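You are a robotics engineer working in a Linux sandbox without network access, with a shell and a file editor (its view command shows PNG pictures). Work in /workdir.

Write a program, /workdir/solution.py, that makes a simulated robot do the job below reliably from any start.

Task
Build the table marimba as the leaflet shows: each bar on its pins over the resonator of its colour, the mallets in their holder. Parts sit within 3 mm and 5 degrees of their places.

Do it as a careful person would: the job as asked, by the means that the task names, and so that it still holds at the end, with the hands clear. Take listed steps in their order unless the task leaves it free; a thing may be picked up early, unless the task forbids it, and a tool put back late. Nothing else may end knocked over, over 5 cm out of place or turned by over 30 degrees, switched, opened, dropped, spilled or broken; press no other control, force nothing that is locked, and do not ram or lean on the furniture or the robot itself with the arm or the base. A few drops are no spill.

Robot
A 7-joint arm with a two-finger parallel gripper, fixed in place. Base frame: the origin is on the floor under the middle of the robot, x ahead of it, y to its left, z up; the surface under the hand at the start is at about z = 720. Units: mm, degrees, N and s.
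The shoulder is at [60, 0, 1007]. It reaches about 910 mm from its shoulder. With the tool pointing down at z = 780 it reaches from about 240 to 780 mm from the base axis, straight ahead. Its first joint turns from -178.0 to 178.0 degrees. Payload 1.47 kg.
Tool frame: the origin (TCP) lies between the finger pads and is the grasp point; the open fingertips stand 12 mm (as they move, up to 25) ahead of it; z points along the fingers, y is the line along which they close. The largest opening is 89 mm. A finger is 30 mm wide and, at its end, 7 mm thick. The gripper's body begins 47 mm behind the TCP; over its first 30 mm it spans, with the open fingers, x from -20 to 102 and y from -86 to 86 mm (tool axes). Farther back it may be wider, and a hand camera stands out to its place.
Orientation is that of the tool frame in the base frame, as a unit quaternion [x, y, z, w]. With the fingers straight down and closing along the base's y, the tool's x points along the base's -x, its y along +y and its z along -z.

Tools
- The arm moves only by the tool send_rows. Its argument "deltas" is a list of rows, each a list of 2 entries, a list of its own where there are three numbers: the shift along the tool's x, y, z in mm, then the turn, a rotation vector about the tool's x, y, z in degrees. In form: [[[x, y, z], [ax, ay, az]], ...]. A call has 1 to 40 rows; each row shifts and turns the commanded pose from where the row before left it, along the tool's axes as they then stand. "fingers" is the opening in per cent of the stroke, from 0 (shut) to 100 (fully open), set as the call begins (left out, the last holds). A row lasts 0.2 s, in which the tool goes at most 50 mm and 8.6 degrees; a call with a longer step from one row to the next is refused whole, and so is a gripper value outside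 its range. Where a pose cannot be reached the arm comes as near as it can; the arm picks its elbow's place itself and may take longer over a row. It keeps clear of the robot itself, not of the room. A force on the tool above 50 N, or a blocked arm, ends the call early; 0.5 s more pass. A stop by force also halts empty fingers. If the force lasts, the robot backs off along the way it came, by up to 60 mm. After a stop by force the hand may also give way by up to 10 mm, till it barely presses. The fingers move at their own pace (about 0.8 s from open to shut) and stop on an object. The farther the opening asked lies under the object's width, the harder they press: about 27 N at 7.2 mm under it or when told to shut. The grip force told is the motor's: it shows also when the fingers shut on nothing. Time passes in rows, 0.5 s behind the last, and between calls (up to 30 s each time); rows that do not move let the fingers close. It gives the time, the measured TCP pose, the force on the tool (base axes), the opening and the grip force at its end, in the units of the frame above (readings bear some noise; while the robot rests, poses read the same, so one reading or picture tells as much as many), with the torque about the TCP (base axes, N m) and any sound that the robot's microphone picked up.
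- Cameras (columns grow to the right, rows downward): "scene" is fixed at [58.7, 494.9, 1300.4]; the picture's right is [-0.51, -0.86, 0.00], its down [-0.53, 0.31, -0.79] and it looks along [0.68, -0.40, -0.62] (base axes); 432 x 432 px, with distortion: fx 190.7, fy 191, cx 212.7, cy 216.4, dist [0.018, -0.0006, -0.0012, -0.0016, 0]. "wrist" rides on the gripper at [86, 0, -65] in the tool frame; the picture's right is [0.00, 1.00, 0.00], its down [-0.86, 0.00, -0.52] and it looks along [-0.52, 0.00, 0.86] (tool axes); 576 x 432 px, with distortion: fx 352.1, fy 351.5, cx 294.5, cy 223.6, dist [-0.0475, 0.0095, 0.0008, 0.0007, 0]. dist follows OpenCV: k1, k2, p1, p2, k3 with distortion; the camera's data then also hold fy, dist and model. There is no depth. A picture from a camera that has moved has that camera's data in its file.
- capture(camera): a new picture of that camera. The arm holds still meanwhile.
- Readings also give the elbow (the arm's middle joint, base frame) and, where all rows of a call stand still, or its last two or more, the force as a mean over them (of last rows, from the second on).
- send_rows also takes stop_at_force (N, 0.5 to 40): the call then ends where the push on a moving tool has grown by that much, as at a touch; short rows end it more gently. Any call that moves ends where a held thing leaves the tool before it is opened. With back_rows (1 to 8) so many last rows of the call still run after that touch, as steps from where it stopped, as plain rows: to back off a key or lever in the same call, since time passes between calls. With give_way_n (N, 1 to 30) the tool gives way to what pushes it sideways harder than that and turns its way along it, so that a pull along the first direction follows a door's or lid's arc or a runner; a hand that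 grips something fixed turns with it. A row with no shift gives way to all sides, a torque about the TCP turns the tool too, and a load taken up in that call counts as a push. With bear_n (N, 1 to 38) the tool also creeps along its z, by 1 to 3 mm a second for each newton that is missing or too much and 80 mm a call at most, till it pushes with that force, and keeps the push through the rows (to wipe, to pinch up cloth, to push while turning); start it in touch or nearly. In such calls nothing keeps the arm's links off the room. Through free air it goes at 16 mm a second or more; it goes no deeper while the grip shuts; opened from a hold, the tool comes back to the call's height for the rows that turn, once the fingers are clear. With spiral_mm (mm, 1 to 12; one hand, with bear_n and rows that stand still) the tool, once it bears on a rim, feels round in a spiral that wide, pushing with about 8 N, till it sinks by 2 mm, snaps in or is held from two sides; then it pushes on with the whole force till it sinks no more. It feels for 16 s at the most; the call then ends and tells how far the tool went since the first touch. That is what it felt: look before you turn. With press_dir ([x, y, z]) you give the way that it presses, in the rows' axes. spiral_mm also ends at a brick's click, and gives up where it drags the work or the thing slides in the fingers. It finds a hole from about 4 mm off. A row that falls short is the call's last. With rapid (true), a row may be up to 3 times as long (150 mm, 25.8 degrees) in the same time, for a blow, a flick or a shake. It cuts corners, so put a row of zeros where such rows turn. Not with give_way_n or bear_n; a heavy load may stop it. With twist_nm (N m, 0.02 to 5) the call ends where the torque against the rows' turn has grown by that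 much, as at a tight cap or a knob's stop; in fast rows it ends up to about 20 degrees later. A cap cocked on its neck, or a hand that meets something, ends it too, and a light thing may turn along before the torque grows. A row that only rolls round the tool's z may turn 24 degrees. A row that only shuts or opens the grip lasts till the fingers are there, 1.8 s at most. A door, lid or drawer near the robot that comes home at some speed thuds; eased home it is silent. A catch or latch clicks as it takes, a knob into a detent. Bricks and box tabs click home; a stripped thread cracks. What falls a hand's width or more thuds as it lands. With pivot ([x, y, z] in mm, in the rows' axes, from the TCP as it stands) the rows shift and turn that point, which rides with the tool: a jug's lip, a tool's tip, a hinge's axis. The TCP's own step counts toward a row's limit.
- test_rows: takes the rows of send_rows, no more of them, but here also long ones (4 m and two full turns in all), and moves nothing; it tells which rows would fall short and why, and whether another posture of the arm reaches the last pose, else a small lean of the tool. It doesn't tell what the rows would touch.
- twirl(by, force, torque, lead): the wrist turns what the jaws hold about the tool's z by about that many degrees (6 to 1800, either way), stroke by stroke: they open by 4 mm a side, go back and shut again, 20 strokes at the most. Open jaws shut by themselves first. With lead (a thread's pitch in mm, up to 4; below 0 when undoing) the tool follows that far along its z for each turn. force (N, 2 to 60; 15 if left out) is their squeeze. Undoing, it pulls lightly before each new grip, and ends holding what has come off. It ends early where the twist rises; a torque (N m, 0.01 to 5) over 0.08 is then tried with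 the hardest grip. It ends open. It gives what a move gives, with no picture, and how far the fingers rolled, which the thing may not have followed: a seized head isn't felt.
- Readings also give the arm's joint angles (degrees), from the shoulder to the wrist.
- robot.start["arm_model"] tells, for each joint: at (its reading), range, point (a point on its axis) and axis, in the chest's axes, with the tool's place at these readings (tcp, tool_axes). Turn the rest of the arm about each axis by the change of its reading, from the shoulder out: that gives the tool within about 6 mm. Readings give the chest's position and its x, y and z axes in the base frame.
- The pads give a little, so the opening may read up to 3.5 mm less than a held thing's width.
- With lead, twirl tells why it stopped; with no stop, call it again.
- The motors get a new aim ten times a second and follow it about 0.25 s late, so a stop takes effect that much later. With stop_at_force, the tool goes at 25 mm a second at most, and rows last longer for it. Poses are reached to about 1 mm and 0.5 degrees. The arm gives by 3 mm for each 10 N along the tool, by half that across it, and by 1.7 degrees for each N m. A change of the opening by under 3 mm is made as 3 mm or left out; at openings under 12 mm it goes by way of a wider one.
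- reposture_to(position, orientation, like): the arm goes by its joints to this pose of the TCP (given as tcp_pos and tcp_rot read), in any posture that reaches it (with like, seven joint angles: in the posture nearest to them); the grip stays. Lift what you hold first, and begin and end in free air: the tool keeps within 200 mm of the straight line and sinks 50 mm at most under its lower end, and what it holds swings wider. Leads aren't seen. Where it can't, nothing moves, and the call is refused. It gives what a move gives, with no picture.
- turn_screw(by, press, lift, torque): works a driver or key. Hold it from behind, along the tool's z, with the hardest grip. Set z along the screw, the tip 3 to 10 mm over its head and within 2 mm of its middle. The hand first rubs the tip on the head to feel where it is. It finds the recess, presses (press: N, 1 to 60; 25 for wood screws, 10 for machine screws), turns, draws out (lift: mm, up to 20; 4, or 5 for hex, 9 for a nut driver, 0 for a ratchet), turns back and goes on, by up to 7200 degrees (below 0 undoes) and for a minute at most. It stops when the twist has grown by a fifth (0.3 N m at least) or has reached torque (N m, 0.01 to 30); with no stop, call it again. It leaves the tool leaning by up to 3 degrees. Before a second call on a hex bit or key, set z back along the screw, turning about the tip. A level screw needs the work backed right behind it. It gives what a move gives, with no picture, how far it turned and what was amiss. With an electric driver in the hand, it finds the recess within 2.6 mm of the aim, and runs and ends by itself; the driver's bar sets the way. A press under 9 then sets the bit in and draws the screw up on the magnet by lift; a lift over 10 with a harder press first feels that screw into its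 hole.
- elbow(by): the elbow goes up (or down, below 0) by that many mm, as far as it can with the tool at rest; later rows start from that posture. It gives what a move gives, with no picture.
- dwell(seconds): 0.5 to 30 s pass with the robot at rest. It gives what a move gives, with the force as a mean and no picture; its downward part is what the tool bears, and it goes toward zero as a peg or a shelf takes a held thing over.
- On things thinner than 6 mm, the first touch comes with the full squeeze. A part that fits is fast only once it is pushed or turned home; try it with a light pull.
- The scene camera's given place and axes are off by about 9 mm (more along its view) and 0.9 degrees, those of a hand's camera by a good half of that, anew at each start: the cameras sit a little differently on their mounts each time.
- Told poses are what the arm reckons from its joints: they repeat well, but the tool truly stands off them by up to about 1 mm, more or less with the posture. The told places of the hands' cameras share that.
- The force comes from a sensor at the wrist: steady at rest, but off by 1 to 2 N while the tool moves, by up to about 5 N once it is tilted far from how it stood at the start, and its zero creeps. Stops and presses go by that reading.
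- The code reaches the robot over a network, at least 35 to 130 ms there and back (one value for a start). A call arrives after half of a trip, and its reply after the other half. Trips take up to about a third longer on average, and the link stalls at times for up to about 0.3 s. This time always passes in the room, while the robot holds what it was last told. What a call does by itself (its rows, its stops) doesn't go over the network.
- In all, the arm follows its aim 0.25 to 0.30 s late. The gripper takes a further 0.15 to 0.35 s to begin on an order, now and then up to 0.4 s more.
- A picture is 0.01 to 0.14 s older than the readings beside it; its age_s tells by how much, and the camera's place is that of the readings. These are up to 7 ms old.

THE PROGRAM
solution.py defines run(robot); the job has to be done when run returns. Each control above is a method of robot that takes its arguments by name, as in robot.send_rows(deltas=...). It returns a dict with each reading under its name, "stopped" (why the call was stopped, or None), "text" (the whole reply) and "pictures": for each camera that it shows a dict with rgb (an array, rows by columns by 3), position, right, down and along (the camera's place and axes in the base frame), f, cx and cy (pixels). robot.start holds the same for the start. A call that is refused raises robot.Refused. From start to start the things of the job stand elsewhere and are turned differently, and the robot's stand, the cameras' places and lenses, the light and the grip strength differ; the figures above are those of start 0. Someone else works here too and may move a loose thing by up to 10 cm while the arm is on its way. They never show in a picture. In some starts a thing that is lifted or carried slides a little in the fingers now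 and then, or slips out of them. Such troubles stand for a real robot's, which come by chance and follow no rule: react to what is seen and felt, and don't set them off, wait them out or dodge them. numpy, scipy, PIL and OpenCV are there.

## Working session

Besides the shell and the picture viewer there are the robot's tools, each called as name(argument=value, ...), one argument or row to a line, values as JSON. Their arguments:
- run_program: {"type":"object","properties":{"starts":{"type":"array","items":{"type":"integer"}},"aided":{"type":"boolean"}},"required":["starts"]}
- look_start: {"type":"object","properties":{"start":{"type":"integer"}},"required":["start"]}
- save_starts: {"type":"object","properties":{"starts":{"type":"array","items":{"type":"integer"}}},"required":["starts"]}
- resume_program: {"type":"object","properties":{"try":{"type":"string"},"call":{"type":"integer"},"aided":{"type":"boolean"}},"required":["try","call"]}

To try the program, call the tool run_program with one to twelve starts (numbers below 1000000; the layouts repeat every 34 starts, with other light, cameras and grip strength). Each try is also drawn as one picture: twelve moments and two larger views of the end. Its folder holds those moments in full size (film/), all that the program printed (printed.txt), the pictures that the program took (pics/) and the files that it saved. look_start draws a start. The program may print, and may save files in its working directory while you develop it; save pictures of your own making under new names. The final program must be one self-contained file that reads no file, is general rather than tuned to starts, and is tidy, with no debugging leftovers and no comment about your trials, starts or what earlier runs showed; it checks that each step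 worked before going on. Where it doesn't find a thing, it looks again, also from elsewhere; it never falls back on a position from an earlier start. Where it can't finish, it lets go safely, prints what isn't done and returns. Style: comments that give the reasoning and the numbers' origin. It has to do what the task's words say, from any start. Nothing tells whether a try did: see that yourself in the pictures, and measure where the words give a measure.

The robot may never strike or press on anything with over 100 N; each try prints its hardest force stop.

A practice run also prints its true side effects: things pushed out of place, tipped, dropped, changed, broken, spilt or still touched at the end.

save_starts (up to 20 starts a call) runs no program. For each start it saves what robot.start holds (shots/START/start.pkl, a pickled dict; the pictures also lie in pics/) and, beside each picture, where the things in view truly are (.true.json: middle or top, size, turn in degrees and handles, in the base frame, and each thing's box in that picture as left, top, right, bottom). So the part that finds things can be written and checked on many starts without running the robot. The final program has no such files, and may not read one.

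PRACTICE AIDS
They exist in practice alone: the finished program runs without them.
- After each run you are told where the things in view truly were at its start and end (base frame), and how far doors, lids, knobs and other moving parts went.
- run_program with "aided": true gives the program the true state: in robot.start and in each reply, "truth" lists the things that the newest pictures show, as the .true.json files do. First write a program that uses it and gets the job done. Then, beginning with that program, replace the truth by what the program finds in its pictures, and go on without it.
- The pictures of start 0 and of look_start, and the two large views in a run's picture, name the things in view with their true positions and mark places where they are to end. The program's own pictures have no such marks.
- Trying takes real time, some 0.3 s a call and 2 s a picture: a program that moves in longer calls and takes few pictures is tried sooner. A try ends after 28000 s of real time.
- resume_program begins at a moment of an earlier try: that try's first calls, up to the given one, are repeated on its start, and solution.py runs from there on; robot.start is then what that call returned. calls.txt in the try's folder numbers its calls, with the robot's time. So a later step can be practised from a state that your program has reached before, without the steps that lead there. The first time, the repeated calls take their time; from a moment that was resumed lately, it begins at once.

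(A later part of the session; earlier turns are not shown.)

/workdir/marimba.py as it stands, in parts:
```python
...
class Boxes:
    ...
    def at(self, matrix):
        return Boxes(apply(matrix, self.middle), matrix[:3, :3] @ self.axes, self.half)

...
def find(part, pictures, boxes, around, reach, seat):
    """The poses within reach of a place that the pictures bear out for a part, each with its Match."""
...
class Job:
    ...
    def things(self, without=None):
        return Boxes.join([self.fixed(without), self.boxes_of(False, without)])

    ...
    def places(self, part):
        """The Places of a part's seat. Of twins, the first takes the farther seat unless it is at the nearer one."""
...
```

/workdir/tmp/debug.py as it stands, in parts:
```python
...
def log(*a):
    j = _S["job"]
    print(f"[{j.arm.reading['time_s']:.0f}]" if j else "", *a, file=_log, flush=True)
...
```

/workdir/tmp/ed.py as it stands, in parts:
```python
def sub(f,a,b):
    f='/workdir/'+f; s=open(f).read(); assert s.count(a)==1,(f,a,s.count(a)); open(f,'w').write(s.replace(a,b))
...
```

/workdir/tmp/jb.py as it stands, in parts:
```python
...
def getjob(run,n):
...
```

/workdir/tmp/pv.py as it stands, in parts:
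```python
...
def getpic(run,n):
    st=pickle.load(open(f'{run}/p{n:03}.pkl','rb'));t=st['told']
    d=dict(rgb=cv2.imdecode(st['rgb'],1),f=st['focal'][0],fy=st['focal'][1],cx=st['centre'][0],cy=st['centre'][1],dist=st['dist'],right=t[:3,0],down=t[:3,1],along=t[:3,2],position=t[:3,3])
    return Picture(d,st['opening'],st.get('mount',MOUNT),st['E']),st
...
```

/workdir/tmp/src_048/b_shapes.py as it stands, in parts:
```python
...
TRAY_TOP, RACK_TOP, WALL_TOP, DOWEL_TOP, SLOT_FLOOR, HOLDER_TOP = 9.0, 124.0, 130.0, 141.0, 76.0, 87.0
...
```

```bash
cd /workdir; grep -v "swing\|  pic" runs/049_start152/log.txt | grep -n -A75 "RAIL \[" | cut -c1-170 | head -90; ls runs/049_start152/film | tail -4
```

```text
72:[362] RAIL [263. -40. 737.] cost 4.2 w14/28 tilt 20/20 drop 0 final True hold [-49.17   0.    25.2 ]
73-[368]   approach: moved [ 0.66  0.43 -0.    0.   -0.   -0.03]
74-[375]   took: width 14.1 23.6 F [-0.4, 0.1, -0.9]
75-[381]   held: change [ 0.24  0.21 -0.62  0.08 -0.15  0.01] edges 0.94 paint 0.20 n 173
76-[384]   start_in 4 0 [0. 0. 0. 0. 0. 0.] W [ 0.3  -0.8   0.    0.15  0.02  0.  ]
77-[386]   lowered [ 0.61  0.64 -0.2  -0.2  -0.03 -0.07] F [0.1, -1.2, 0.7] T [0.26, 0.03, 0.04]
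78-[389]   sits rail 1 edges 0.97 n 235 [ 0.35  1.23 -0.05  0.06  0.   -0.08]
79:[389] RAIL [306. -39. 737.] cost 2.7 w14/28 tilt 10/10 drop 0 final True hold [-4.22  0.   23.95]
80-[397]   approach: moved [-0.36 -0.35 -0.    0.    0.    0.09]
81-[403]   took: width 14.1 23.9 F [-0.3, -0.3, -0.4]
82-[405]   stop: stopped in row 6: the held thing left the tool; the commanded pose is now the measured one F [0.1, 0.1, -0.5] T [-0.01, 0.01, 0.01] w 0.0
83-[405]   ! travel the rail slipped out of the fingers
84-[405]   ! line_up the rail slipped out of the fingers
85-[405]   ! put the rail slipped out of the fingers
86-[411]   located; missing []
87:[411] RAIL [352. -46. 752.] NO PLAN
88-[411]   ! approach the hand finds no room to take the rail
89-[426]   sits rail 3 edges 0.97 n 881 [ 0.04  0.66  0.18  0.2  -0.02  0.03]
90-[433]   located; missing ['rail']
91-[448]   ! travel there is no free way
92-[448]   ! travel there is no free way
93-[448]   ! travel there is no free way
94-[462]   located; missing ['rail']
95-[485]   ! travel there is no free way
96-[485]   ! travel there is no free way
97-[485]   ! travel there is no free way
98-[501]   located; missing ['rail']
99-[525]   ! travel there is no free way
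100-[525]   ! travel there is no free way
101-[538]   located; missing []
102:[538] RAIL [352. -47. 752.] NO PLAN
103-[568]   PRESS (array([-34.64,  20.  ,   0.  ]),) {'give_way_n': 2, 'stop_at_force': 20} [322.55  76.83 775.8 ] F [0.2, -1.5, -0.6]
104-[581]   located; missing []
105:[581] RAIL [350. -47. 753.] NO PLAN
106:[589] RAIL [353. -46. 759.] NO PLAN
107-[608]   located; missing ['rail']
108-[623]   ! travel there is no free way
109-[623]   ! travel there is no free way
110-[623]   ! travel there is no free way
111-[637]   located; missing []
112:[637] RAIL [347. -46. 754.] NO PLAN
113-[664]   PRESS (array([-49.5,  49.5,   0. ]),) {'give_way_n': 2, 'stop_at_force': 20} [300.75 160.43 752.7 ] F [2.3, -1.8, 2.4]
114-[674]   located; missing ['rail']
115-[688]   ! travel there is no free way
116-[688]   ! travel there is no free way
117-[688]   ! travel there is no free way
118-[700]   located; missing ['rail']
119-[725]   ! travel there is no free way
120-[725]   ! travel there is no free way
121-[725]   ! travel there is no free way
122-[742]   located; missing ['rail']
123-[765]   ! travel there is no free way
124-[765]   ! travel there is no free way
125-[779]   located; missing ['rail']
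126-[779]   ! look_for the rail is not to be seen
127-[779]   ! approach the rail is not to be seen
128-[794]   REFUSED it found no way there; nothing moved
129-[794]   REFUSED it found no way there; nothing moved
130-[796]   REFUSED it found no way there; nothing moved
131-[804]   sits rail 3 edges 0.96 n 883 [-0.03  0.77  0.1   0.2  -0.01  0.03]
132-[812]   located; missing []
133:[812] RAIL [244.   4. 737.] cost 3.4 w14/28 tilt 20/20 drop 0 final True hold [-9.17  0.   25.2 ]
134-[822]   located; missing ['rail']
135-[832]   located; missing []
136:[832] RAIL [249.   4. 744.] cost 2.6 w14/28 tilt 22/20 drop 0 final True hold [-8.32  0.   22.86]
137-[840]   approach: moved [-0.26  1.25  0.1  -0.37 -0.73 -0.06]
138-[847]   took: width 14.1 23.8 F [1.2, 0.1, -0.8]
139-[853]   held: change [-6.83  0.54  1.41 -0.08  5.39  0.38] edges 0.73 paint 0.20 n 154
140-[860]   held: change [-1.46 -0.38  9.9  -0.48 -0.21  0.14] edges 0.78 paint 0.20 n 175
141-[861]   held: change [-3.8  -0.2   2.8   0.99 -0.43 -0.48] edges 0.80 paint 0.20 n 182
142-[862]   held: change [-0.22  0.   -0.05 -0.06  0.02  0.02] edges 0.79 paint 0.20 n 180
143-[865]   start_in 4 0 [0. 0. 0. 0. 0. 0.] W [ 1.   -0.3   0.    0.08  0.12 -0.04]
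144-[866]   lowered [ 0.51  0.66  6.16  0.01  0.2  -0.08] F [0.7, -0.4, 0.4] T [0.07, 0.12, 0.0]
145-[870]   PRESS () {'give_way_n': 2} [432.65  -6.28 893.5 ] F [0.0, 0.1, 4.0]
146-[870]   NOT IN [ 0.61  0.66  6.06 -0.09  0.1  -0.14]
147-[871]   drew up 17 14.1 [432.25  -6.78 909.  ] F [0.9, -0.1, -0.8]
148-[872]   held: change [ 0.12  0.3   0.02 -0.28  0.47 -0.42] edges 0.72 paint 0.20 n 175
149-[875]   start_in 4 0 [0. 0. 0. 0. 0. 0.] W [ 0.9   0.1  -0.3   0.04  0.1   0.  ]
150-[876]   lowered [ 0.86  0.46  6.21  0.07 -0.23 -0.1 ] F [0.9, -0.4, 0.1] T [0.04, 0.11, -0.02]
151-[880]   PRESS () {'give_way_n': 2} [432.75  -6.38 893.3 ] F [0.7, 0.9, 4.0]
152-[893]   stop: stopped in row 10: it sank and bears again, or is held from two sides; the commanded pose is now the measured one F [0.5, -0.4, 0.9] T [-0.02, 0.12, -0.
153-[893]   PRESS () {'spiral_mm': 3} [425.05  -4.58 882.5 ] F [0.5, -0.4, 0.9]
154-[896]   NOT SITTING rail 1 edges 0.59 n 214 [0.29 0.09 0.   0.   0.   0.03]
155-[907]   sits rail 3 edges 0.67 n 654 [0.78 0.47 0.01 0.04 0.   0.31]
156-[923]   sits rail 3 edges 0.91 n 887 [-0.42  0.76 -0.07  0.08 -0.01  0.04]
157-[923]   NOT SITTING rail 3 edges 0.68 n 655 [0.78 0.47 0.01 0.04 0.   0.31]
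158-[936]   located; missing ['rail']
159-[950]   ! travel there is no free way
160-[950]   ! travel there is no free way
161-[950]   ! travel there is no free way
08_865s.png
09_1016s.png
10_1189s.png
11_1330s.png
```

View /workdir/runs/049_start152/film.png

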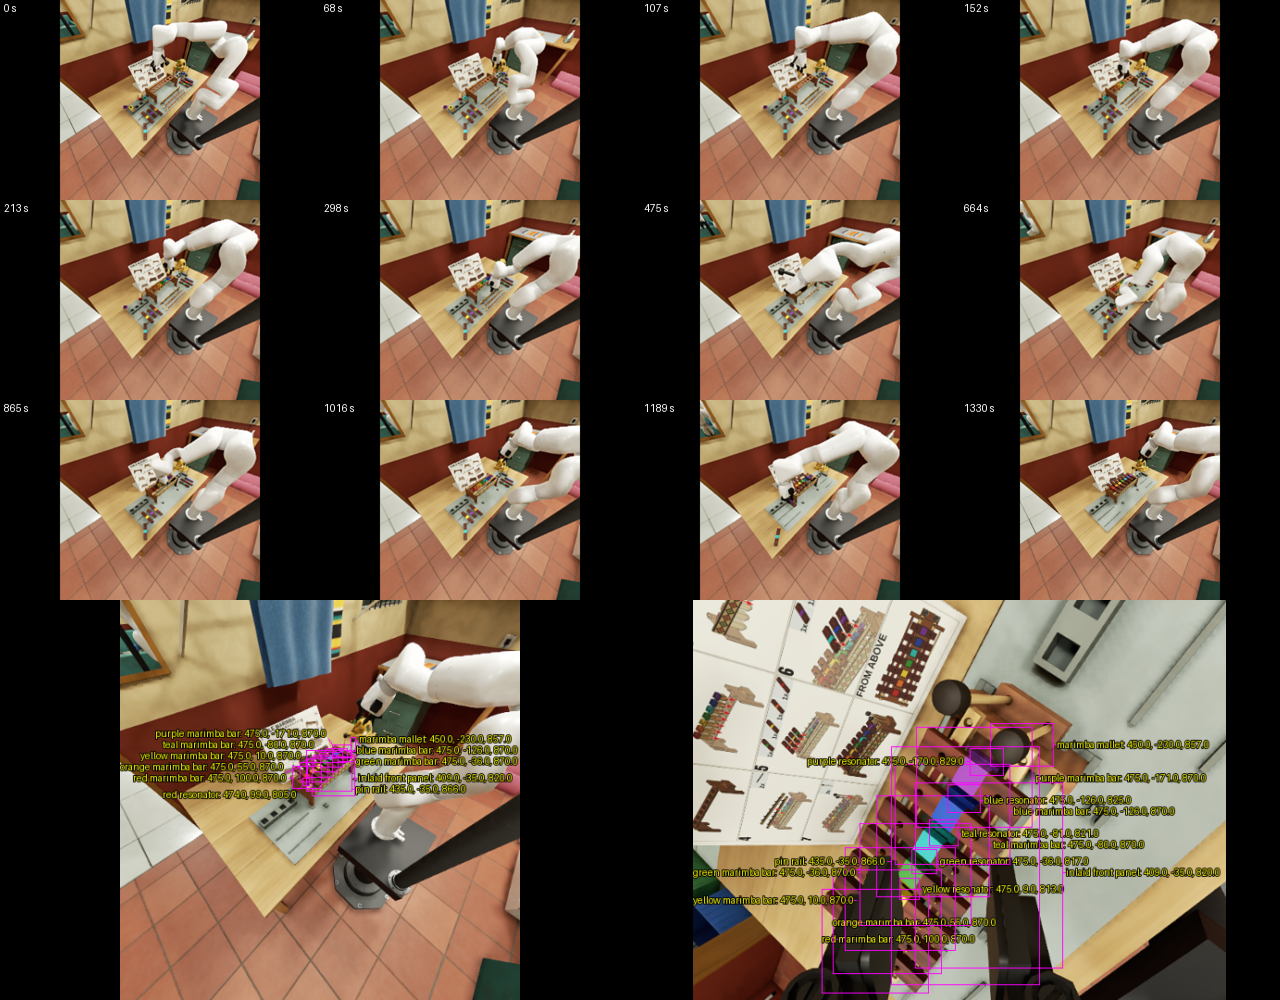

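```bash
cd /workdir; export OMP_NUM_THREADS=1 OPENBLAS_NUM_THREADS=1; grep -v "swing" runs/049_start152/log.txt | awk '$1>="[405]" && $1<="[462]" && length($1)==5' | cut -c1-120 | grep -v "no free" | head -24;  grep -v "swing\|  pic" runs/049_start152/log.txt | sed -n 161,178p | cut -c1-150; cat src/d_finding.py
```

```text
[405]   stop: stopped in row 6: the held thing left the tool; the commanded pose is now the measured one F [0.1, 0.1, -0
[405]   ! travel the rail slipped out of the fingers
[405]   ! line_up the rail slipped out of the fingers
[405]   ! put the rail slipped out of the fingers
[407]   pic 50 lag [ 0.14  0.16 -0.15  0.13 -0.28  0.11] q [  0. -24.   0. 130. -19.  78.  87.]
[411]   pic 51 lag [ 0.1  -0.   -0.58  0.08 -0.2  -0.23] q [-19. -23.  -1. 130.  19.  79. -90.]
[411]   located; missing []
[411] RAIL [352. -46. 752.] NO PLAN
[411]   ! approach the hand finds no room to take the rail
[417]   pic 52 lag [-0.42  0.59 -0.04 -0.21 -0.01 -0.04] q [ 19. -44.   0. 150. -13.  49. -37.]
[422]   pic 53 lag [ 0.41  0.04 -0.83  0.17 -0.06  0.13] q [-74. -39.  34. 137.  43.  90. 169.]
[426]   pic 54 lag [-0.23  0.03 -0.78  0.1   0.05  0.1 ] q [-38. -31.  -1. 137.  21.  55.  14.]
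[426]   sits rail 3 edges 0.97 n 881 [ 0.04  0.66  0.18  0.2  -0.02  0.03]
[429]   pic 55 lag [-0.04 -0.23 -0.19 -0.18 -0.12 -0.06] q [  1. -23.   1. 129. -19.  80.  87.]
[433]   pic 56 lag [-0.2   0.23 -1.14  0.22 -0.   -0.16] q [-18. -22.  -1. 129.  19.  81. -89.]
[433]   located; missing ['rail']
[440]   pic 57 lag [-0.4   0.22 -0.36 -0.26 -0.06 -0.04] q [ 54. -28.   2. 136. -32.  54.  72.]
[443]   pic 58 lag [-0.27 -0.34 -0.39 -0.06 -0.2  -0.06] q [ 39.  -6.  -1. 120.  13.  50. -39.]
[445]   pic 59 lag [ 0.59  0.55 -0.52  0.24  0.05 -0.05] q [ 18. -18.  -1. 127.  -4.  66. -71.]
[448]   pic 60 lag [ 0.65  0.21 -0.34  0.19 -0.1  -0.16] q [ -23.  -22.   -2.  129.   23.   78. -168.]
[452]   pic 61 lag [ 0.22  0.48 -0.15  0.06 -0.26 -0.09] q [ -38.  -37.    0.  141.   28.   85. -101.]
[456]   pic 62 lag [-0.3  -0.03  0.4   0.02 -0.16 -0.01] q [-27. -14.   0. 122.   5.  66.  61.]
[458]   pic 63 lag [ 0.15  0.46  0.23  0.12 -0.03 -0.15] q [-33.  -1.  -9. 110. -12.  52.  34.]
[462]   pic 64 lag [-0.03 -0.13 -0.45  0.28 -0.08 -0.32] q [-58. -17.  -3. 126.  34.  56. -78.]
[950]   ! travel there is no free way
[964]   located; missing []
[964] RAIL [427. -17. 855.] cost 1.6 w14/28 tilt 0/0 drop 0 final True hold [ 7.    0.   21.82]
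[981]   approach: moved [-0.09 -0.66  0.36 -0.02 -0.    0.08]
[987]   closed gently 14.1 [425.97 -10.49 876.6 ] F [1.0, 0.9, -0.7]
[989]   drew up 16 14.1 [426.07 -10.79 892.7 ] F [1.0, 0.7, -0.9]
[990]   took: width 14.1 24.0 F [0.9, 0.5, -1.1]
[992]   held: change [-0.28  0.18 -0.11  0.01 -0.51  0.14] edges 0.95 paint 0.20 n 94
[995]   start_in 4 0 [0. 0. 0. 0. 0. 0.] W [ 1.1   0.4  -0.6  -0.09  0.11 -0.02]
[997]   lowered [ 0.01 -0.33 -0.11  0.03 -0.32  0.37] F [0.6, 1.0, 0.2] T [-0.3, 0.12, 0.0]
[1000]   sits rail 1 edges 0.98 n 209 [-0.4  -0.06  0.01  0.07  0.01  0.17]
[1012]   sits rail 3 edges 0.97 n 897 [-0.07  0.78  0.18  0.09 -0.01  0.02]
[1012]   sits rail 3 edges 0.97 n 656 [-0.08  0.57  0.32  0.25 -0.    0.19]
[1012] RED BAR [ 341. -349.  743.] cost 1.7 w28/42 tilt 10/10 drop 0 final True hold [ 3.84  0.   21.8 ]
[1019]   approach: moved [ 0.9   0.17  0.   -0.   -0.   -0.03]
[1026]   took: width 28.0 24.0 F [1.1, 0.7, -1.3]
[1033]   held: change [ 0.12  0.28 -0.01 -0.03  0.06 -0.12] edges 0.92 paint 1.00 n 93
[1037]   lowered [ 0.82 -0.    0.23 -0.04  0.04 -0.25] F [1.0, 0.9, 0.0] T [-0.15, 0.26, 0.04]
# ----------------------------------------------------------------------------------------------- finding


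class Part:
    """One of the kit's loose parts: its shape, where it was last seen (or None) and whether it is built in."""

    def __init__(self, kind, shape, colour=None):
        self.kind, self.shape, self.colour = kind, shape, colour
        self.name = f"{colour} {kind}" if colour in COLOURS else kind
        self.at, self.done = None, False
        self.grips = self.spare_grips = self.seen = self.origin = None
        self.moves, self.cornered = 0, False
        self.failed = []        # the tool's poses in grips and drags that came to nothing

    def ways_to_lie(self):
        """Rotations that the part may rest in, near enough for a search to take over."""
        if self.kind == "bar":
            return [rot(yaw * Z) @ rot(pitch * Y) @ rot(roll * X)
                    for yaw, pitch, roll in lattice(range(0, 180, 9), (-9, 0, 9), (-22, 0, 22, 90))]
        rolls = range(0, 90, 15) if self.kind == "resonator" else [0]
        standing = [rot(tip * X) @ rot(roll * Z) for tip in (0, 180) for roll in rolls]
        return standing + [rot(yaw * Z) @ rot(tilt * Y) for yaw, tilt in lattice(range(0, 360, 10), (8, 72, 88, 104))]


def patch_rays(picture, paint):
    """The rays to the patches of a paint, each patch's width and area per mm of its distance, and its purity.

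    Paint is purer than wood of the same hue, and black purer than shade: cutting at several levels of purity
    parts a patch from such neighbours in any light.
    """
    soft = cv2.GaussianBlur(picture.rgb, (0, 0), 0.8) / 255
    purity = 0.9 - 3 * soft.max(2) if paint == "black" else np.ptp(soft, axis=2)
    rows = [np.zeros((0, 6))]
    for level in (0, 0.3, 0.42, 0.54, 0.66):
        mask = (picture.paints[PAINTS.index(paint)] > 0.5) & (purity > level)
        _, labels, stats, _ = cv2.connectedComponentsWithStats(mask.astype(np.uint8))
        mean = np.bincount(labels.ravel(), purity.ravel()) / np.maximum(stats[:, 4], 1)
        rows.append(np.c_[stats, mean][1:][stats[1:, 4] > 25])
    rows = np.vstack(rows)
    rows = rows[rows[:, 4] > 0.25 * rows[:, 2:4].max(1) ** 2]       # not a streak
    rays = picture.rays(rows[:, :2] + (rows[:, 2:4] - 1) / 2) if len(rows) else np.zeros((0, 3))
    return rays, rows[:, 2:4].max(1) / picture.focal[0], rows[:, 4] / picture.focal[0] ** 2, rows[:, 5]


def colour_seeds(paint, pictures, boxes, around, reach):
    """Where rays to patches of a paint meet, within reach of a place, each with one of its rays; likeliest first."""
    patches = [patch_rays(picture, paint) for picture in pictures]
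    heights = TABLE_Z + np.arange(6, 230, 3.0)
    seeds = []
    for picture, found in zip(pictures, patches):
        for ray, width, area, purity in zip(*found):
            depth = (heights - picture.eye[2]) / min(ray[2], -0.1)
            points = picture.eye + depth[:, None] * ray
            # A band, a collar, a head or half a bar shows as a patch 12 to 80 mm across.
            points = points[(area * depth ** 2 > 70) & (width * depth > 12) & (width * depth < 80) & (depth > 60) &
                            (np.linalg.norm(points[:, :2] - around[:2], axis=1) < reach)]
            if not len(points):
                continue
            votes = np.zeros((2, len(points)))
            for other, (rays, *_) in zip(pictures, patches):
                miss = np.linalg.norm(np.cross((points - other.eye)[:, None], rays), axis=2).min(1, initial=99)
                vote = np.exp(-(miss / 9) ** 2)
                votes += vote, np.maximum(other.sees(points, boxes), vote)
            merit = votes[0] / (votes[1] + 1)
            seeds.append((merit.max() + purity * (paint in COLOURS), points[merit.argmax()], ray))
    chosen = []
    for _, point, ray in sorted(seeds, key=lambda seed: -seed[0]):
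        if all(np.linalg.norm(point - other) > 14 for other, _ in chosen):
            chosen.append((point, ray))
    return chosen[:8 if paint in COLOURS else 24]


def specks(paint, pictures, boxes, tray):
    """Up to three places on the table where pictures agree on a trace of a paint that no known thing explains."""
    places = apply(tray, lattice(range(-330, 330, 8), range(-640, 641, 8), [10]))
    votes, views = np.zeros((2, len(places)))
    for picture in pictures:
        clear = picture.clear_down_to(TABLE_Z + 10, boxes.pick(boxes.middle[:, 2] > TABLE_Z + 5).grown(6))
        trace = cv2.dilate(picture.paints[PAINTS.index(paint)].astype(np.float32) * clear, np.ones((21, 21)))
        pixels, inside = picture.project(places)
        column, row = np.rint(pixels * inside[:, None]).astype(int).T
        votes, views = votes + inside * trace[row, column], views + inside * clear[row, column]
    merit, found = votes / (np.maximum(views, votes) + 1), []
    while len(found) < 3 and merit.max() > 0.25:
        found.append(places[merit.argmax()])
        merit[np.linalg.norm(places - found[-1], axis=1) < 100] = 0
    return found


def colour_guesses(part, paint, seed, ray):
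    """The part with its painted spot at the seed, or farther along the ray so that it rests on table or tray."""
    guesses = spread_over([seed - 3 * Z], part.ways_to_lie())
    if part.kind == "resonator":        # upside down, its tube hides most of the collar: the patch is off its middle
        upturned = spread_over(seed + lattice(range(-12, 13, 4), range(-12, 13, 4), [0]),
                               [rot(180 * X) @ rot(roll * Z) for roll in range(0, 90, 15)])
        guesses = np.concatenate([guesses, upturned]) @ pose(COLLAR / 2 * Z)
    if paint == "rosewood":             # the patch is the wood on one side of the band
        guesses = np.concatenate([guesses @ pose(end * (part.shape.length / 4 + 6) * X) for end in (1, -1)])
    above = part.shape.boxes.lowest(guesses) - TABLE_Z - TRAY_TOP / 2
    resting = guesses.copy()
    resting[:, :3, 3] += above[:, None] * ray / -min(ray[2], -0.1)
    return np.concatenate([guesses[above > -12], resting])


def line_guesses(part, pictures, around, reach):
    """Poses of a rail or the panel along each long straight edge in the pictures."""
    # Each way to lie: the roll about the part's length, its middle's height and its upper edges' height.
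    ways = [(0, 7, 14), (90, 7, 14), (-90, 7, 14)] if part.kind == "rail" else [(0, 24, 48)]
    guesses = []
    for picture in pictures:
        outline = cv2.Canny(cv2.GaussianBlur(picture.rgb, (0, 0), 0.8).astype(np.uint8), 50, 110)
        lines = cv2.HoughLinesP(outline, 1, np.pi / 360, 50, minLineLength=70, maxLineGap=8)
        for ends, (roll, middle, top), floor in itertools.product([] if lines is None else lines, ways, (0, TRAY_TOP)):
            rays = picture.rays(ends)
            one, other = picture.eye + rays * (TABLE_Z + floor + top - picture.eye[2]) / np.minimum(rays[:, 2:], -0.1)
            slack = (part.shape.length - np.linalg.norm(other - one)) / 2
            if not -10 < slack < 130:
                continue
            along = unit(other - one)
            axes = np.c_[along, np.cross(Z, along), Z]
            side = abs(part.shape.corners[0] @ rot(roll * X)[1]) if roll else abs(part.shape.corners[0, 1])
            offsets = lattice(np.arange(-max(slack, 0) - 4, max(slack, 0) + 5, 8), (-side, side), [middle - top])
            guesses.append(spread_over((one + other) / 2 + offsets @ axes.T, [axes @ rot(roll * X)]))
    guesses = np.concatenate(guesses) if guesses else np.zeros((0, 4, 4))
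    return guesses[np.linalg.norm(guesses[:, :2, 3] - around[:2], axis=1) < reach]


def inlay_guesses(part, pictures):
    """Poses of a toppled panel: any two green patches in a picture may be neighbours among its five green diamonds."""
    guesses = [np.zeros((0, 4, 4))]
    for picture in pictures:
        rays, widths = patch_rays(picture, "green")[:2]
        rays = [ray for k, ray in enumerate(rays) if widths[k] < 0.07 and not (rays[:k] @ ray > 0.9999).any()]
        for (one, other), slant in itertools.product(itertools.combinations(rays, 2), np.radians(range(-40, 41, 5))):
            sight = unit(one + other)
            along = np.cos(slant) * unit(other - one) + np.sin(slant) * sight
            depth = 2 * DIAMONDS * np.cos(slant) / np.linalg.norm(other - one)
            middle = picture.eye + depth * sight
            if abs(along[2]) < 0.5 and TABLE_Z < middle[2] < TABLE_Z + 160:
                level = unit(np.cross(Z, along))
                rolls = [np.c_[along, level, np.cross(along, level)] @ rot(roll * X) for roll in range(25, 156, 13)]
                guesses.append(spread_over(middle - 3 * Z + DIAMONDS * np.outer((-3, -1, 1, 3), along), rolls))
    guesses = np.concatenate(guesses)
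    return guesses[part.shape.boxes.lowest(guesses) > TABLE_Z - 6]


def nearest_views(pictures, place, boxes, most=3, along=0 * X):
    """The nearest few pictures that have a clear sight of a place, or of a place that far along from it either way."""
    probes = [place + way * along + lattice((-15, 15), (-15, 15), [15]) for way in (0, 1, -1)[:1 + 2 * along.any()]]
    able = [picture for picture in pictures if any(picture.sees(probe, boxes).sum() > 1 for probe in probes)]
    return sorted(able, key=lambda picture: np.linalg.norm(picture.eye - place))[:most]


def settle(part, guess, pictures, boxes, play=LOOSE, reaches=WIDE):
    """Fits a loose part and settles what pictures leave open. Gives the pose and its Match."""
    at = fit(part.shape, guess, pictures, boxes, reaches, play)
    if part.kind == "bar" and at[2, 2] < 0:
        at = at @ turn(180 * X)         # both faces look alike
    if part.kind == "mallet":           # its roll is free: x is made level
        level = unit(np.cross(Y if at[2, 2] > 0.9 else Z, at[:3, 2]))
        at = pose(at[:3, 3], np.c_[level, np.cross(at[:3, 2], level), at[:3, 2]])
    match = Match(part.shape, at, pictures, boxes)
    # What seems nearly level most likely is level, and rests on what is under it. From above, the lean of a
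    # tube or a stick on its point is hardest to tell, but it can hardly have one; next comes a rail's roll.
    axis = abs(at[2, :3]).argmax()
    up = unit(at[:3, axis] * np.sign(at[2, axis]) + part.shape.droop * at[:3, 2])
    if angle(up, Z) < (18 if axis == 2 and part.kind in ("resonator", "mallet") else 8 if part.kind == "rail" else 3):
        level = nudge(at, 0 * Z, angle(up, Z) * unit(np.cross(up, Z)))
        floors = boxes.tops_near(apply(at, part.shape.corners.mean(0)), part.shape.length / 2)
        lowest = part.shape.boxes.lowest(level)
        step = min(floors - lowest, key=abs, default=9)
        rests = abs(step) < (4.4 if part.kind == "mallet" else 2.5) or lowest < TABLE_Z
        level = fit(part.shape, nudge(level, rests * step * Z), pictures, boxes, WIDE[3:],
                    (*play[:2], 0.001 if rests else play[2], 0.02, 0.02, 10))
        other = Match(part.shape, level, pictures, boxes)
        sunk = rests and step > 1 and part.kind != "mallet"         # no fit, however good, puts it into the floor
        if other.edges > match.edges - 0.1 or sunk:
            return level, other
    return at, match


def find(part, pictures, boxes, around, reach, seat):
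    """The poses within reach of a place that the pictures bear out for a part, each with its Match."""
    def tried(groups):
        rough = []
        for guesses, views, spread in groups:
            if views and len(guesses):
                search = Search(part.shape, views, boxes, np.median(guesses[:, 2, 3]))
                rough += zip(*search.best(guesses, spread, 14 if len(groups) == 1 else 3))
        to_end = 140 * (part.kind in ("rail", "panel"))     # a long part needs views of its ends too
        rough = [(guess, nearest_views(pictures, guess[:3, 3], boxes, 4, to_end * guess[:3, 0]))
                 for guess, _ in sorted(rough, key=lambda pair: -pair[1])[:14]]
        fits = [settle(part, guess, views, boxes) for guess, views in rough if views]
        return [(at, match) for at, match in fits if match.good and part.shape.boxes.lowest(at) > TABLE_Z - 6]

    if part.kind in ("rail", "panel"):
        views = nearest_views(pictures, around, boxes, 5) or pictures
        found = tried([(line_guesses(part, views, around, reach), views, (5, 5, 2, 1, 1, 1))])
        toppled = tried([(inlay_guesses(part, views), views, (2, 2, 3, 4, 4, 1))]) if part.kind == "panel" else []
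        # It may also have dropped on its way into its seat, and hang there askew.
        askew = seat @ spread_over(lattice(range(-32, 33, 8), [0], range(-18, 61, 6)),
                                   [rot(pitch * Y) for pitch in range(-24, 25, 3)])
        deepest = part.shape.boxes.gaps(boxes, seat)[0] - 3        # its slots or holes are not in the boxes
        askew = askew[part.shape.boxes.gaps(boxes, askew) > deepest]
        hanging = tried([(askew, nearest_views(pictures, seat[:3, 3], NOTHING, 4), (2, 2, 3, 1, 1, 1))])
        return ([(at, match) for at, match in found if match.ends > 0.66] +
                [(at, match) for at, match in hanging + toppled if match.ends > 0.4])
    # Glare can wash a colour out; a resonator's black mouth and a bar's dark wood still show then.
    for paint in [part.colour] + {"resonator": ["black"], "bar": ["rosewood"], "mallet": []}[part.kind]:
        found = tried([(colour_guesses(part, paint, seed, ray), nearest_views(pictures, seed, boxes),
                        (4, 4, 4, 6, 6, 6)) for seed, ray in colour_seeds(paint, pictures, boxes, around, reach)])
        if found:
            break
    if part.kind == "mallet":       # in its holder, its head is seen against the dark bars
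        found += tried([(leanings(seat), nearest_views(pictures, seat[:3, 3], boxes), (1, 1, 0, 0.5, 0.5, 0))])
    return found


def packed(part, frame, pictures, boxes):
    """The same as find, for the places that the tray has for rails, panel and mallets."""
    places = {"rail": [(-168, -5, 7), (-210, -5, 7)], "panel": [(-124, -5, 24)],
              "mallet": [(15, -430, 147), (-55, -430, 147)]}
    found = []
    for place in places.get(part.kind, []):
        guess = frame @ pose(place + TRAY_TOP * Z, rot(90 * Z))
        views = nearest_views(pictures, guess[:3, 3], boxes, 4)
        if views:
            found.append(settle(part, guess, views, boxes, (4, 4, 1, 1, 1, 5) if part.kind == "mallet" else LOOSE))
    return [(at, match) for at, match in found if match.score > 1.1]


def leanings(upright):
    """The poses of a mallet in a hole: 1.8 mm of play over 25 mm let it lean by 4 degrees."""
    leans = [rot(lean) for lean in lattice(np.linspace(-3, 3, 4), np.linspace(-3, 3, 4), [0])]
    return upright @ spread_over([-130 * Z], leans) @ pose(130 * Z)


def find_leaflet(frame, pictures):
    """The leaflet stands behind the frame and leans away from it. Gives its pose and its Match."""
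    boxes = FRAME.boxes.at(frame)
    guesses = frame @ spread_over(lattice(np.arange(90, 330, 8), np.arange(-300, 301, 10), [0]),
                                  [rot(yaw * Z) @ rot(LEAFLET_LEAN * Y) for yaw in range(-24, 25, 3)])
    guess = Search(LEAFLET, pictures, boxes, TABLE_Z).best(guesses, (4, 4, 1, 0, 0, 1), 4)[0][0]
    at = fit(LEAFLET, guess, pictures, boxes, play=(10, 10, 3, 0.3, 2, 5))
    return at, Match(LEAFLET, at, pictures, boxes, within=2)


def kit():
    return ([Part("resonator", resonator_shape(colour), colour) for colour in COLOURS] +
            [Part("panel", panel_shape())] + [Part("rail", rail_shape()) for _ in range(2)] +
            [Part("bar", bar_shape(colour), colour) for colour in COLOURS] +
            [Part("mallet", mallet_shape(), "black") for _ in range(2)])
```

```bash
cd /workdir; export OMP_NUM_THREADS=1 OPENBLAS_NUM_THREADS=1; python tmp/mv.py 1 2 049_start152:-50 049_start152:52 049_start152:-55 049_start152:-54; grep -n -A22 "def rail_shape" src/b_shapes.py; cd tmp; python - <<'E'
from jb import *
j,p,st=getjob('049_start152',52)
for q in j.parts:
    if q.kind=='rail': print(q.done, None if q.at is None else q.at.round(2))
E
```

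```text
167:def rail_shape():
168-    """Lies along x; the origin is the middle of the wood."""
169-    shape = Shape(8)
170-    shape.block(-184, 184, -7, 7, -7, 7)
171-    shape.loop(oblong(-151, 151, -4, 4, 7.6))       # a strip of felt
172-    for end in (1, -1):
173-        shape.loop(circle(4.2, 7, end * RAIL_HOLE))
174-        shape.paint("pale", (end * 160, end * 180), [0], [7])
175-        shape.paint("pale", np.arange(-160, 161, 40), [end * 7], [0], end * Y)
176-    for x in np.arange(-3, 4) * PITCH * RAIL_HOLE / 172:
177-        shape.loft([circle(2.05, z, x, corners=10) for z in (6 + PIN, 7.6)], smooth=True)
178-        shape.boxes.append((x - 1.4, x + 1.4, -1.4, 1.4, 7, 6 + PIN))
179-    shape.paint("felt", np.r_[np.arange(-3, 3) * PITCH + 15, np.arange(-3, 3) * PITCH + 30], [0], [7])
180-    shape.length, shape.ends = 368, np.outer((RAIL_HOLE, -RAIL_HOLE), X)
181-    return shape.done()
182-
183-
184-DIAMONDS = 30.7     # the pitch of the inlay's eleven diamonds, which are red and green by turns
185-
186-
187-def panel_shape():
188-    """Stands along x on its long edge; the origin is its middle. Both faces bear the same inlay."""
189-    shape = Shape(8)
True [[ -0.06   1.     0.   513.46]
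 [ -1.    -0.06  -0.   -32.73]
 [ -0.    -0.     1.   857.71]
 [  0.     0.     0.     1.  ]]
False None
```

View /workdir/tmp/o.png

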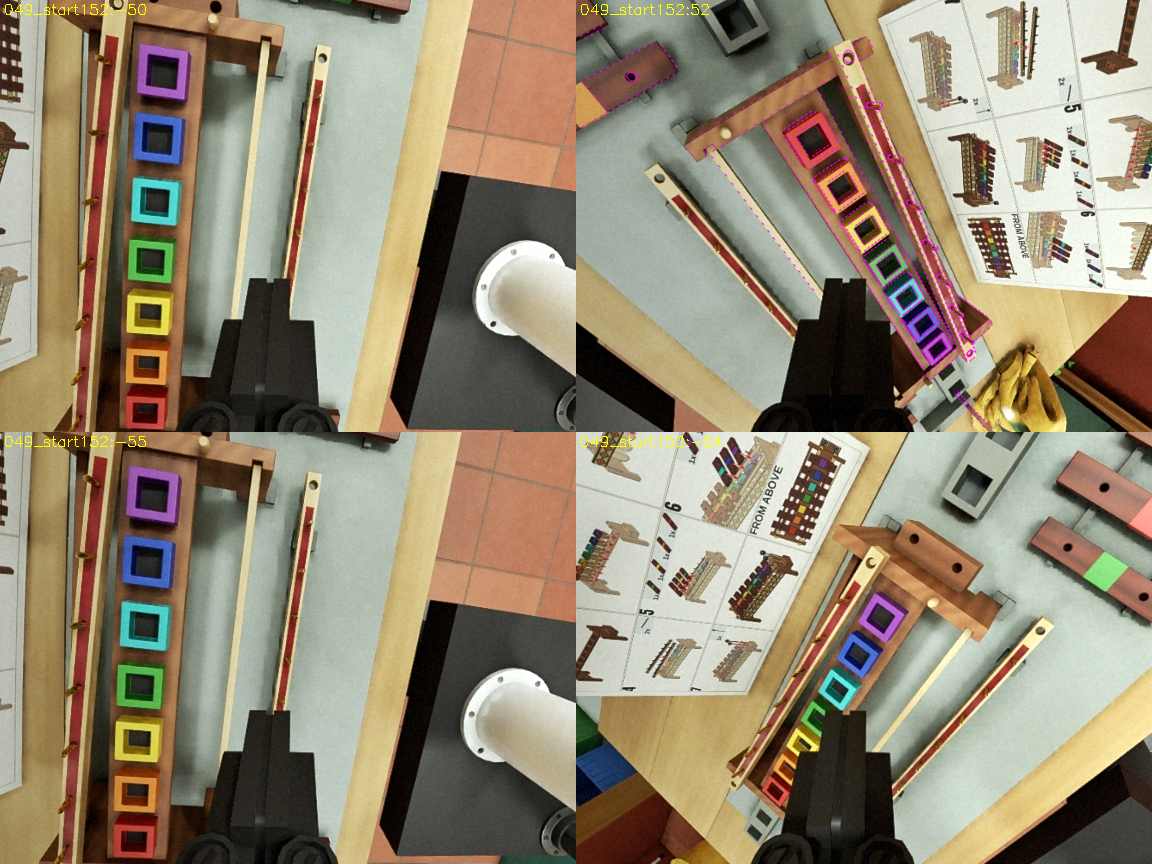

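```bash
cd /workdir; export OMP_NUM_THREADS=1 OPENBLAS_NUM_THREADS=1; grep -n -B1 -A14 "^TRAY = \|^TRAY_TOP" src/b_shapes.py | head -60; cd tmp; cat > t1.py <<'E'
from jb import *
import time
run='/workdir/runs/049_start152'
L=open(run+'/log.txt').read().split('\n')
j,p,st=getjob('049_start152',55)
part=[q for q in j.parts if q.kind=='rail' and not q.done][0]
for ks,around,reach in (((50,51),(306,-39,737),250),((55,56),(352,-46,750),250),(range(57,65),(375,-35,720),750),(range(65,73),(375,-35,720),750),(range(73,81),(375,-35,720),750)):
    pics=[getpic(run,k)[0] for k in ks]
    t=time.time()
    f=find(part,pics,j.things(),np.array(around,float),reach,j.places(part).goals[0])
    print(list(ks),round(time.time()-t,1),[(a[:3,3].round().tolist(),round(m.score,2),round(m.ends,2)) for a,m in f][:4])
E
python t1.py
```

```text
78-TABLE_Z = 720.0         # as the task says; the fit refines it
79:TRAY_TOP, RACK_TOP, WALL_TOP, DOWEL_TOP, SLOT_FLOOR, HOLDER_TOP = 9.0, 124.0, 130.0, 141.0, 76.0, 87.0
80-PITCH = 45.0            # of holes, pins and bars
81-SLOT_X = -66.0
82-RAIL_X, RAIL_SLOPE = 40.0, 0.06     # the rails lie at x = +-(40 + 0.06 y)
83-RAIL_HOLE = 172.3
84-HOLDER_X, HOLDER_Y, HOLDER_DEPTH = 24.0, -197.0, 30.0
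85-
86-
87-def frame_shape():
88-    shape = Shape(7)
89-    for side in (1, -1):
90-        inner, outer = side * 165.2, side * 178.8
91-        shape.boxes.append((-77.7, 77.7, *sorted((inner, outer)), 47, WALL_TOP))
92-        shape.loft([oblong(-77.7, 77.7, *sorted((inner, outer)), z) for z in (WALL_TOP, 47)], (True, False))
93-        slot = [(SLOT_X + dx, y, WALL_TOP) for dx, y in ((-3.8, inner), (-3.8, side * 170), (3.8, side * 170),
[50, 51] 3.4 [([352.0, -46.0, 752.0], np.float64(1.29), np.float64(0.92))]
[55, 56] 3.0 []
[57, 58, 59, 60, 61, 62, 63, 64] 8.5 []
[65, 66, 67, 68, 69, 70, 71, 72] 9.7 []
[73, 74, 75, 76, 77, 78, 79, 80] 10.4 [([352.0, -47.0, 752.0], np.float64(1.29), np.float64(0.89)), ([352.0, -47.0, 752.0], np.float64(1.29), np.float64(0.89))]
```

```bash
cd /workdir; export OMP_NUM_THREADS=1 OPENBLAS_NUM_THREADS=1; grep -n -B12 -A16 "^TRAY\b" src/b_shapes.py | cut -c1-130| head -50; cd tmp; cat > e1.py <<'E'
from ed import *
sub('src/d_finding.py','''    # Each way to lie: the roll about the part's length, its middle's height and its upper edges' height.
    ways = [(0, 7, 14), (90, 7, 14), (-90, 7, 14)] if part.kind == "rail" else [(0, 24, 48)]
''','''    # Each way to lie: the roll about the part's length, its middle's height and its upper edges' height.
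    ways = [(0, 7, 14), (90, 7, 14), (-90, 7, 14)] if part.kind == "rail" else [(0, 24, 48)]
    floors = (0, TRAY_TOP, TRAY_TOP + 15)       # the table, the tray and the tray's clips
''')
sub('src/d_finding.py','lines, ways, (0, TRAY_TOP))','lines, ways, floors)')
E
python e1.py; cd ..; ./mk.sh; cd tmp; python t1.py
```

```text
[50, 51] 3.8 [([352.0, -46.0, 752.0], np.float64(1.3), np.float64(0.92)), ([352.0, -46.0, 752.0], np.float64(1.29), np.float64(0.92))]
[55, 56] 3.7 [([352.0, -47.0, 752.0], np.float64(1.31), np.float64(0.92))]
[57, 58, 59, 60, 61, 62, 63, 64] 10.8 [([352.0, -47.0, 752.0], np.float64(1.28), np.float64(0.8)), ([352.0, -47.0, 752.0], np.float64(1.28), np.float64(0.79)), ([352.0, -47.0, 752.0], np.float64(1.28), np.float64(0.8))]
[65, 66, 67, 68, 69, 70, 71, 72] 12.5 []
[73, 74, 75, 76, 77, 78, 79, 80] 12.6 [([352.0, -47.0, 752.0], np.float64(1.29), np.float64(0.89)), ([352.0, -47.0, 752.0], np.float64(1.29), np.float64(0.89)), ([352.0, -47.0, 752.0], np.float64(1.29), np.float64(0.89))]
```

```bash
cd /workdir; grep -v "swing\|  pic" runs/049_start154/log.txt | grep -A32 -m1 "MALLET" | cut -c1-150; for s in 148 159 160 155 152; do echo == $s; grep -v "swing\|  pic" runs/049_start$s/log.txt | grep -B4 -A4 "met something\|did not close\|thinner" | grep -v "! line_up\|! put" | cut -c1-190; done
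```

```text
[679] MALLET [ 520. -511.  877.] cost 1.9 w24/38 tilt 2/0 drop 0 final True hold [ 0.    0.   11.28]
[687]   approach: moved [ 1.59 -0.2  -0.17  1.34  1.35  0.06]
[693]   took: width 23.4 28.2 F [0.6, -0.2, -0.7]
[698]   held: change [ 0.23 -0.03 -0.01 -0.34  2.37  0.03] edges 0.90 paint 0.88 n 54
[703]   lowered [ 0.52 -0.37  0.1  -0.27 -0.04  0.19] F [0.2, 0.0, 4.1] T [0.09, 0.03, 0.01]
[712]   sits mallet 1 edges 0.87 n 41 [ 3.83  2.07 -0.36 -2.04  0.9   0.31]
[712] MALLET [398. 699. 736.] cost 5.1 w24/38 tilt 57/30 drop 0 final True hold [0.   5.64 9.77]
[719]   located; missing ['mallet']
[732]   located; missing []
[732] MALLET [ 954. 1069.  738.] NO PLAN
[732]   ! approach the hand finds no room to take the mallet
[745]   sits red bar 3 edges 0.89 n 329 [ 0.68  0.03  0.29 -0.01 -0.01  0.08]
[745]   sits orange bar 3 edges 0.87 n 312 [-0.35  0.32  0.2  -0.    0.    0.07]
[745]   sits yellow bar 3 edges 0.87 n 306 [ 0.24  0.53  0.21 -0.    0.02  0.12]
[745]   sits green bar 3 edges 0.91 n 283 [-0.32  0.4   0.19 -0.01  0.02 -0.03]
[745]   sits teal bar 3 edges 0.90 n 286 [ 0.25 -0.22  0.19 -0.01  0.03  0.44]
[745]   sits blue bar 3 edges 0.90 n 216 [ 1.01 -0.3   0.14  0.01 -0.01  0.13]
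[745]   sits purple bar 3 edges 0.89 n 171 [0.19 0.15 0.09 0.01 0.   0.27]
[745]   sits mallet 3 edges 0.91 n 41 [ 5.22  2.21 -0.36 -1.83  3.83 -0.45]
[758]   located; missing []
[758] MALLET [1142. 1179.  747.] NO PLAN
[758]   ! approach the hand finds no room to take the mallet
[774]   sits red bar 3 edges 0.93 n 329 [ 1.08  0.12  0.06 -0.   -0.05  0.03]
[774]   sits orange bar 3 edges 0.93 n 313 [ 0.04  0.44  0.03 -0.01 -0.01  0.08]
[774]   sits yellow bar 3 edges 0.95 n 304 [ 0.19  0.73  0.08 -0.01  0.01  0.25]
[774]   sits green bar 3 edges 0.95 n 282 [ 0.17  0.76  0.06 -0.01 -0.01  0.12]
[774]   sits teal bar 3 edges 0.97 n 287 [ 0.24  0.05  0.06 -0.    0.01  0.47]
[774]   sits blue bar 3 edges 0.96 n 218 [ 0.96 -0.12  0.06  0.   -0.01  0.22]
[774]   sits purple bar 3 edges 0.93 n 171 [ 0.25  0.16 -0.01  0.01 -0.02  0.04]
[774]   sits mallet 3 edges 0.90 n 38 [ 5.26  1.66 -0.04 -0.25  1.64  0.2 ]
[786]   located; missing ['mallet']
[808]   located; missing []
[808] MALLET [ 592. -513.  879.] cost 2.1 w24/38 tilt 9/0 drop 0 final True hold [-6.06  3.5  11.28]
== 148
[474]   sits orange bar 1 edges 0.93 n 88 [ 0.34 -0.89 -0.02  0.   -0.03  0.05]
[474] YELLOW BAR [457. 437. 726.] cost 2.9 w28/42 tilt 0/0 drop 0 final True hold [18.    0.   24.14]
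[479]   approach: moved [ 0.06 -0.21  0.   -0.   -0.   -0.21]
[483]   FELT [-0.04 -0.35 -5.56] tool-axes dF dT [ 0.07  0.5  -0.7   0.04 -0.03 -0.01] at [[1.0, 0.07, 0.0, -100.15], [0.07, -1.0, 0.0, 472.48], [0.0, -0.0, -1.0, 35.7]] stopped in row 9: th
[485]   ! take the fingers met something on their way to the yellow bar
[485] GREEN BAR [ 443. -294.  742.] cost 1.3 w28/42 tilt 10/10 drop 0 final True hold [ 3.84  0.   21.8 ]
[492]   located; missing ['yellow bar']
[492]   approach: moved [ 0.32 -0.14  0.   -0.   -0.   -0.01]
[500]   took: width 28.0 24.3 F [-0.1, 0.0, -1.0]
== 159
[143]   lowered [ 0.04 -0.2   0.92  0.09  0.03 -0.05] F [-0.5, 0.1, 0.5] T [0.01, -0.02, 0.02]
[146]   sits green resonator 1 edges 0.94 n 58 [ 0.22 -0.43  0.    0.    0.   -0.54]
[146] TEAL RESONATOR [634. 240. 802.] cost 1.6 w32/46 tilt 0/0 drop 0 final True hold [ 0.    0.   15.92]
[151]   approach: moved [-0.    0.25  0.    0.    0.   -0.16]
[159]   ! take the fingers slipped onto a thinner piece of the teal resonator
[159]   stop: stopped in row 1: the held thing left the tool; the commanded pose is now the measured one F [0.0, -0.1, -0.3] T [0.02, 0.02, 0.02] w 0.0
[159]   ! travel the teal resonator slipped out of the fingers
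[159] BLUE RESONATOR [ 639. -368.  794.] cost 2.1 w32/46 tilt 10/10 drop 0 final True hold [ 4.33  0.   18.54]
[168]   located; missing ['teal resonator']
--
[191] RED RESONATOR [642. 263. 746.] cost 6.0 w14/28 tilt 2/2 drop 0 final False hold [-38.91   0.    -6.75]
[197]   located; missing ['teal resonator']
[197]   approach: moved [-0.15 -0.2  -0.   -0.    0.    0.02]
[202]   FELT [  3.16  -2.39 -24.37] tool-axes dF dT [ 0.92 -0.65 -0.41 -0.01 -0.   -0.03] at [[0.99, 0.16, 0.01, 66.99], [0.16, -0.99, -0.03, 259.66], [0.01, 0.03, -1.0, 86.39]] stopped in r
[204]   ! take the fingers met something on their way to the red resonator
[204] PURPLE RESONATOR [679. 549. 738.] cost 3.3 w26/40 tilt 26/26 drop 0 final False hold [-26.09   0.   -36.55]
[214]   located; missing ['red resonator', 'teal resonator']
[214]   approach: moved [ 0.39 -0.33 -0.    0.    0.    0.26]
[221]   took: width 25.9 27.9 F [0.0, 0.0, -0.3]
== 160
[528]   sits green bar 3 edges 0.98 n 257 [ 0.57 -0.48  0.12 -0.    0.02 -0.  ]
[528] TEAL BAR [434. 445. 726.] cost 2.7 w28/42 tilt 0/0 drop 0 final True hold [ 0.    0.   24.14]
[536]   approach: moved [ 0.06 -0.14  0.    0.   -0.   -0.15]
[540]   FELT [ 0.51 -0.27 -4.38] tool-axes dF dT [-0.32  0.17  0.5   0.02  0.03 -0.  ] at [[0.88, 0.48, -0.0, -189.29], [0.48, -0.88, 0.0, 480.53], [0.0, -0.0, -1.0, 34.52]] stopped in row 9
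[542]   ! take the fingers met something on their way to the teal bar
[542] BLUE BAR [ 460. -425.  741.] cost 2.1 w28/42 tilt 4/10 drop 0 final True hold [-14.16   0.    21.8 ]
[550]   located; missing ['teal bar']
[550]   approach: moved [ 0.27  0.1   0.19  0.   -0.17  0.13]
[557]   took: width 27.9 28.0 F [1.0, 0.2, -1.4]
== 155
[208]   lowered [-0.09 -0.43  1.03  0.25  0.04 -0.  ] F [-0.3, 0.6, 0.4] T [-0.08, -0.01, 0.02]
[212]   sits blue resonator 1 edges 0.94 n 61 [0.07 0.41 0.01 0.01 0.   0.06]
[212] PURPLE RESONATOR [598. 375. 785.] cost 1.5 w32/46 tilt 0/0 drop 0 final True hold [ 0.    0.   15.92]
[220]   approach: moved [ 0.34 -0.13 -0.    0.   -0.   -0.11]
[228]   ! take the fingers did not close on the purple resonator as they should
[228] RED RESONATOR [677. 241. 736.] cost 1.4 w26/40 tilt 6/2 drop 0 final False hold [-19.22   0.   -58.5 ]
[235]   located; missing []
[235]   approach: moved [ 0.09 -0.79  0.2   0.12  0.32 -0.03]
[242]   took: width 26.0 20.6 F [0.0, 0.7, -0.1]
== 152
[1130]   sits yellow bar 3 edges 0.98 n 289 [ 0.39  0.77  0.2   0.    0.06 -0.17]
[1130]   sits green bar 3 edges 0.98 n 282 [0.52 0.08 0.17 0.   0.04 0.03]
[1130] TEAL BAR [263. 411. 739.] cost 2.7 w28/42 tilt 10/0 drop 0 final True hold [ 0.    0.   24.14]
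[1137]   approach: moved [ 1.04  0.69 -1.43  0.3   1.44 -0.02]
[1145]   ! take the fingers did not close on the teal bar as they should
[1145] BLUE BAR [ 342. -404.  743.] cost 1.4 w28/42 tilt 0/0 drop 0 final True hold [ 0.    0.   22.14]
[1153]   located; missing ['teal bar']
[1153]   approach: moved [-0.43 -0.04  0.   -0.   -0.   -0.06]
[1161]   took: width 28.0 23.8 F [1.0, 0.5, -0.4]
```

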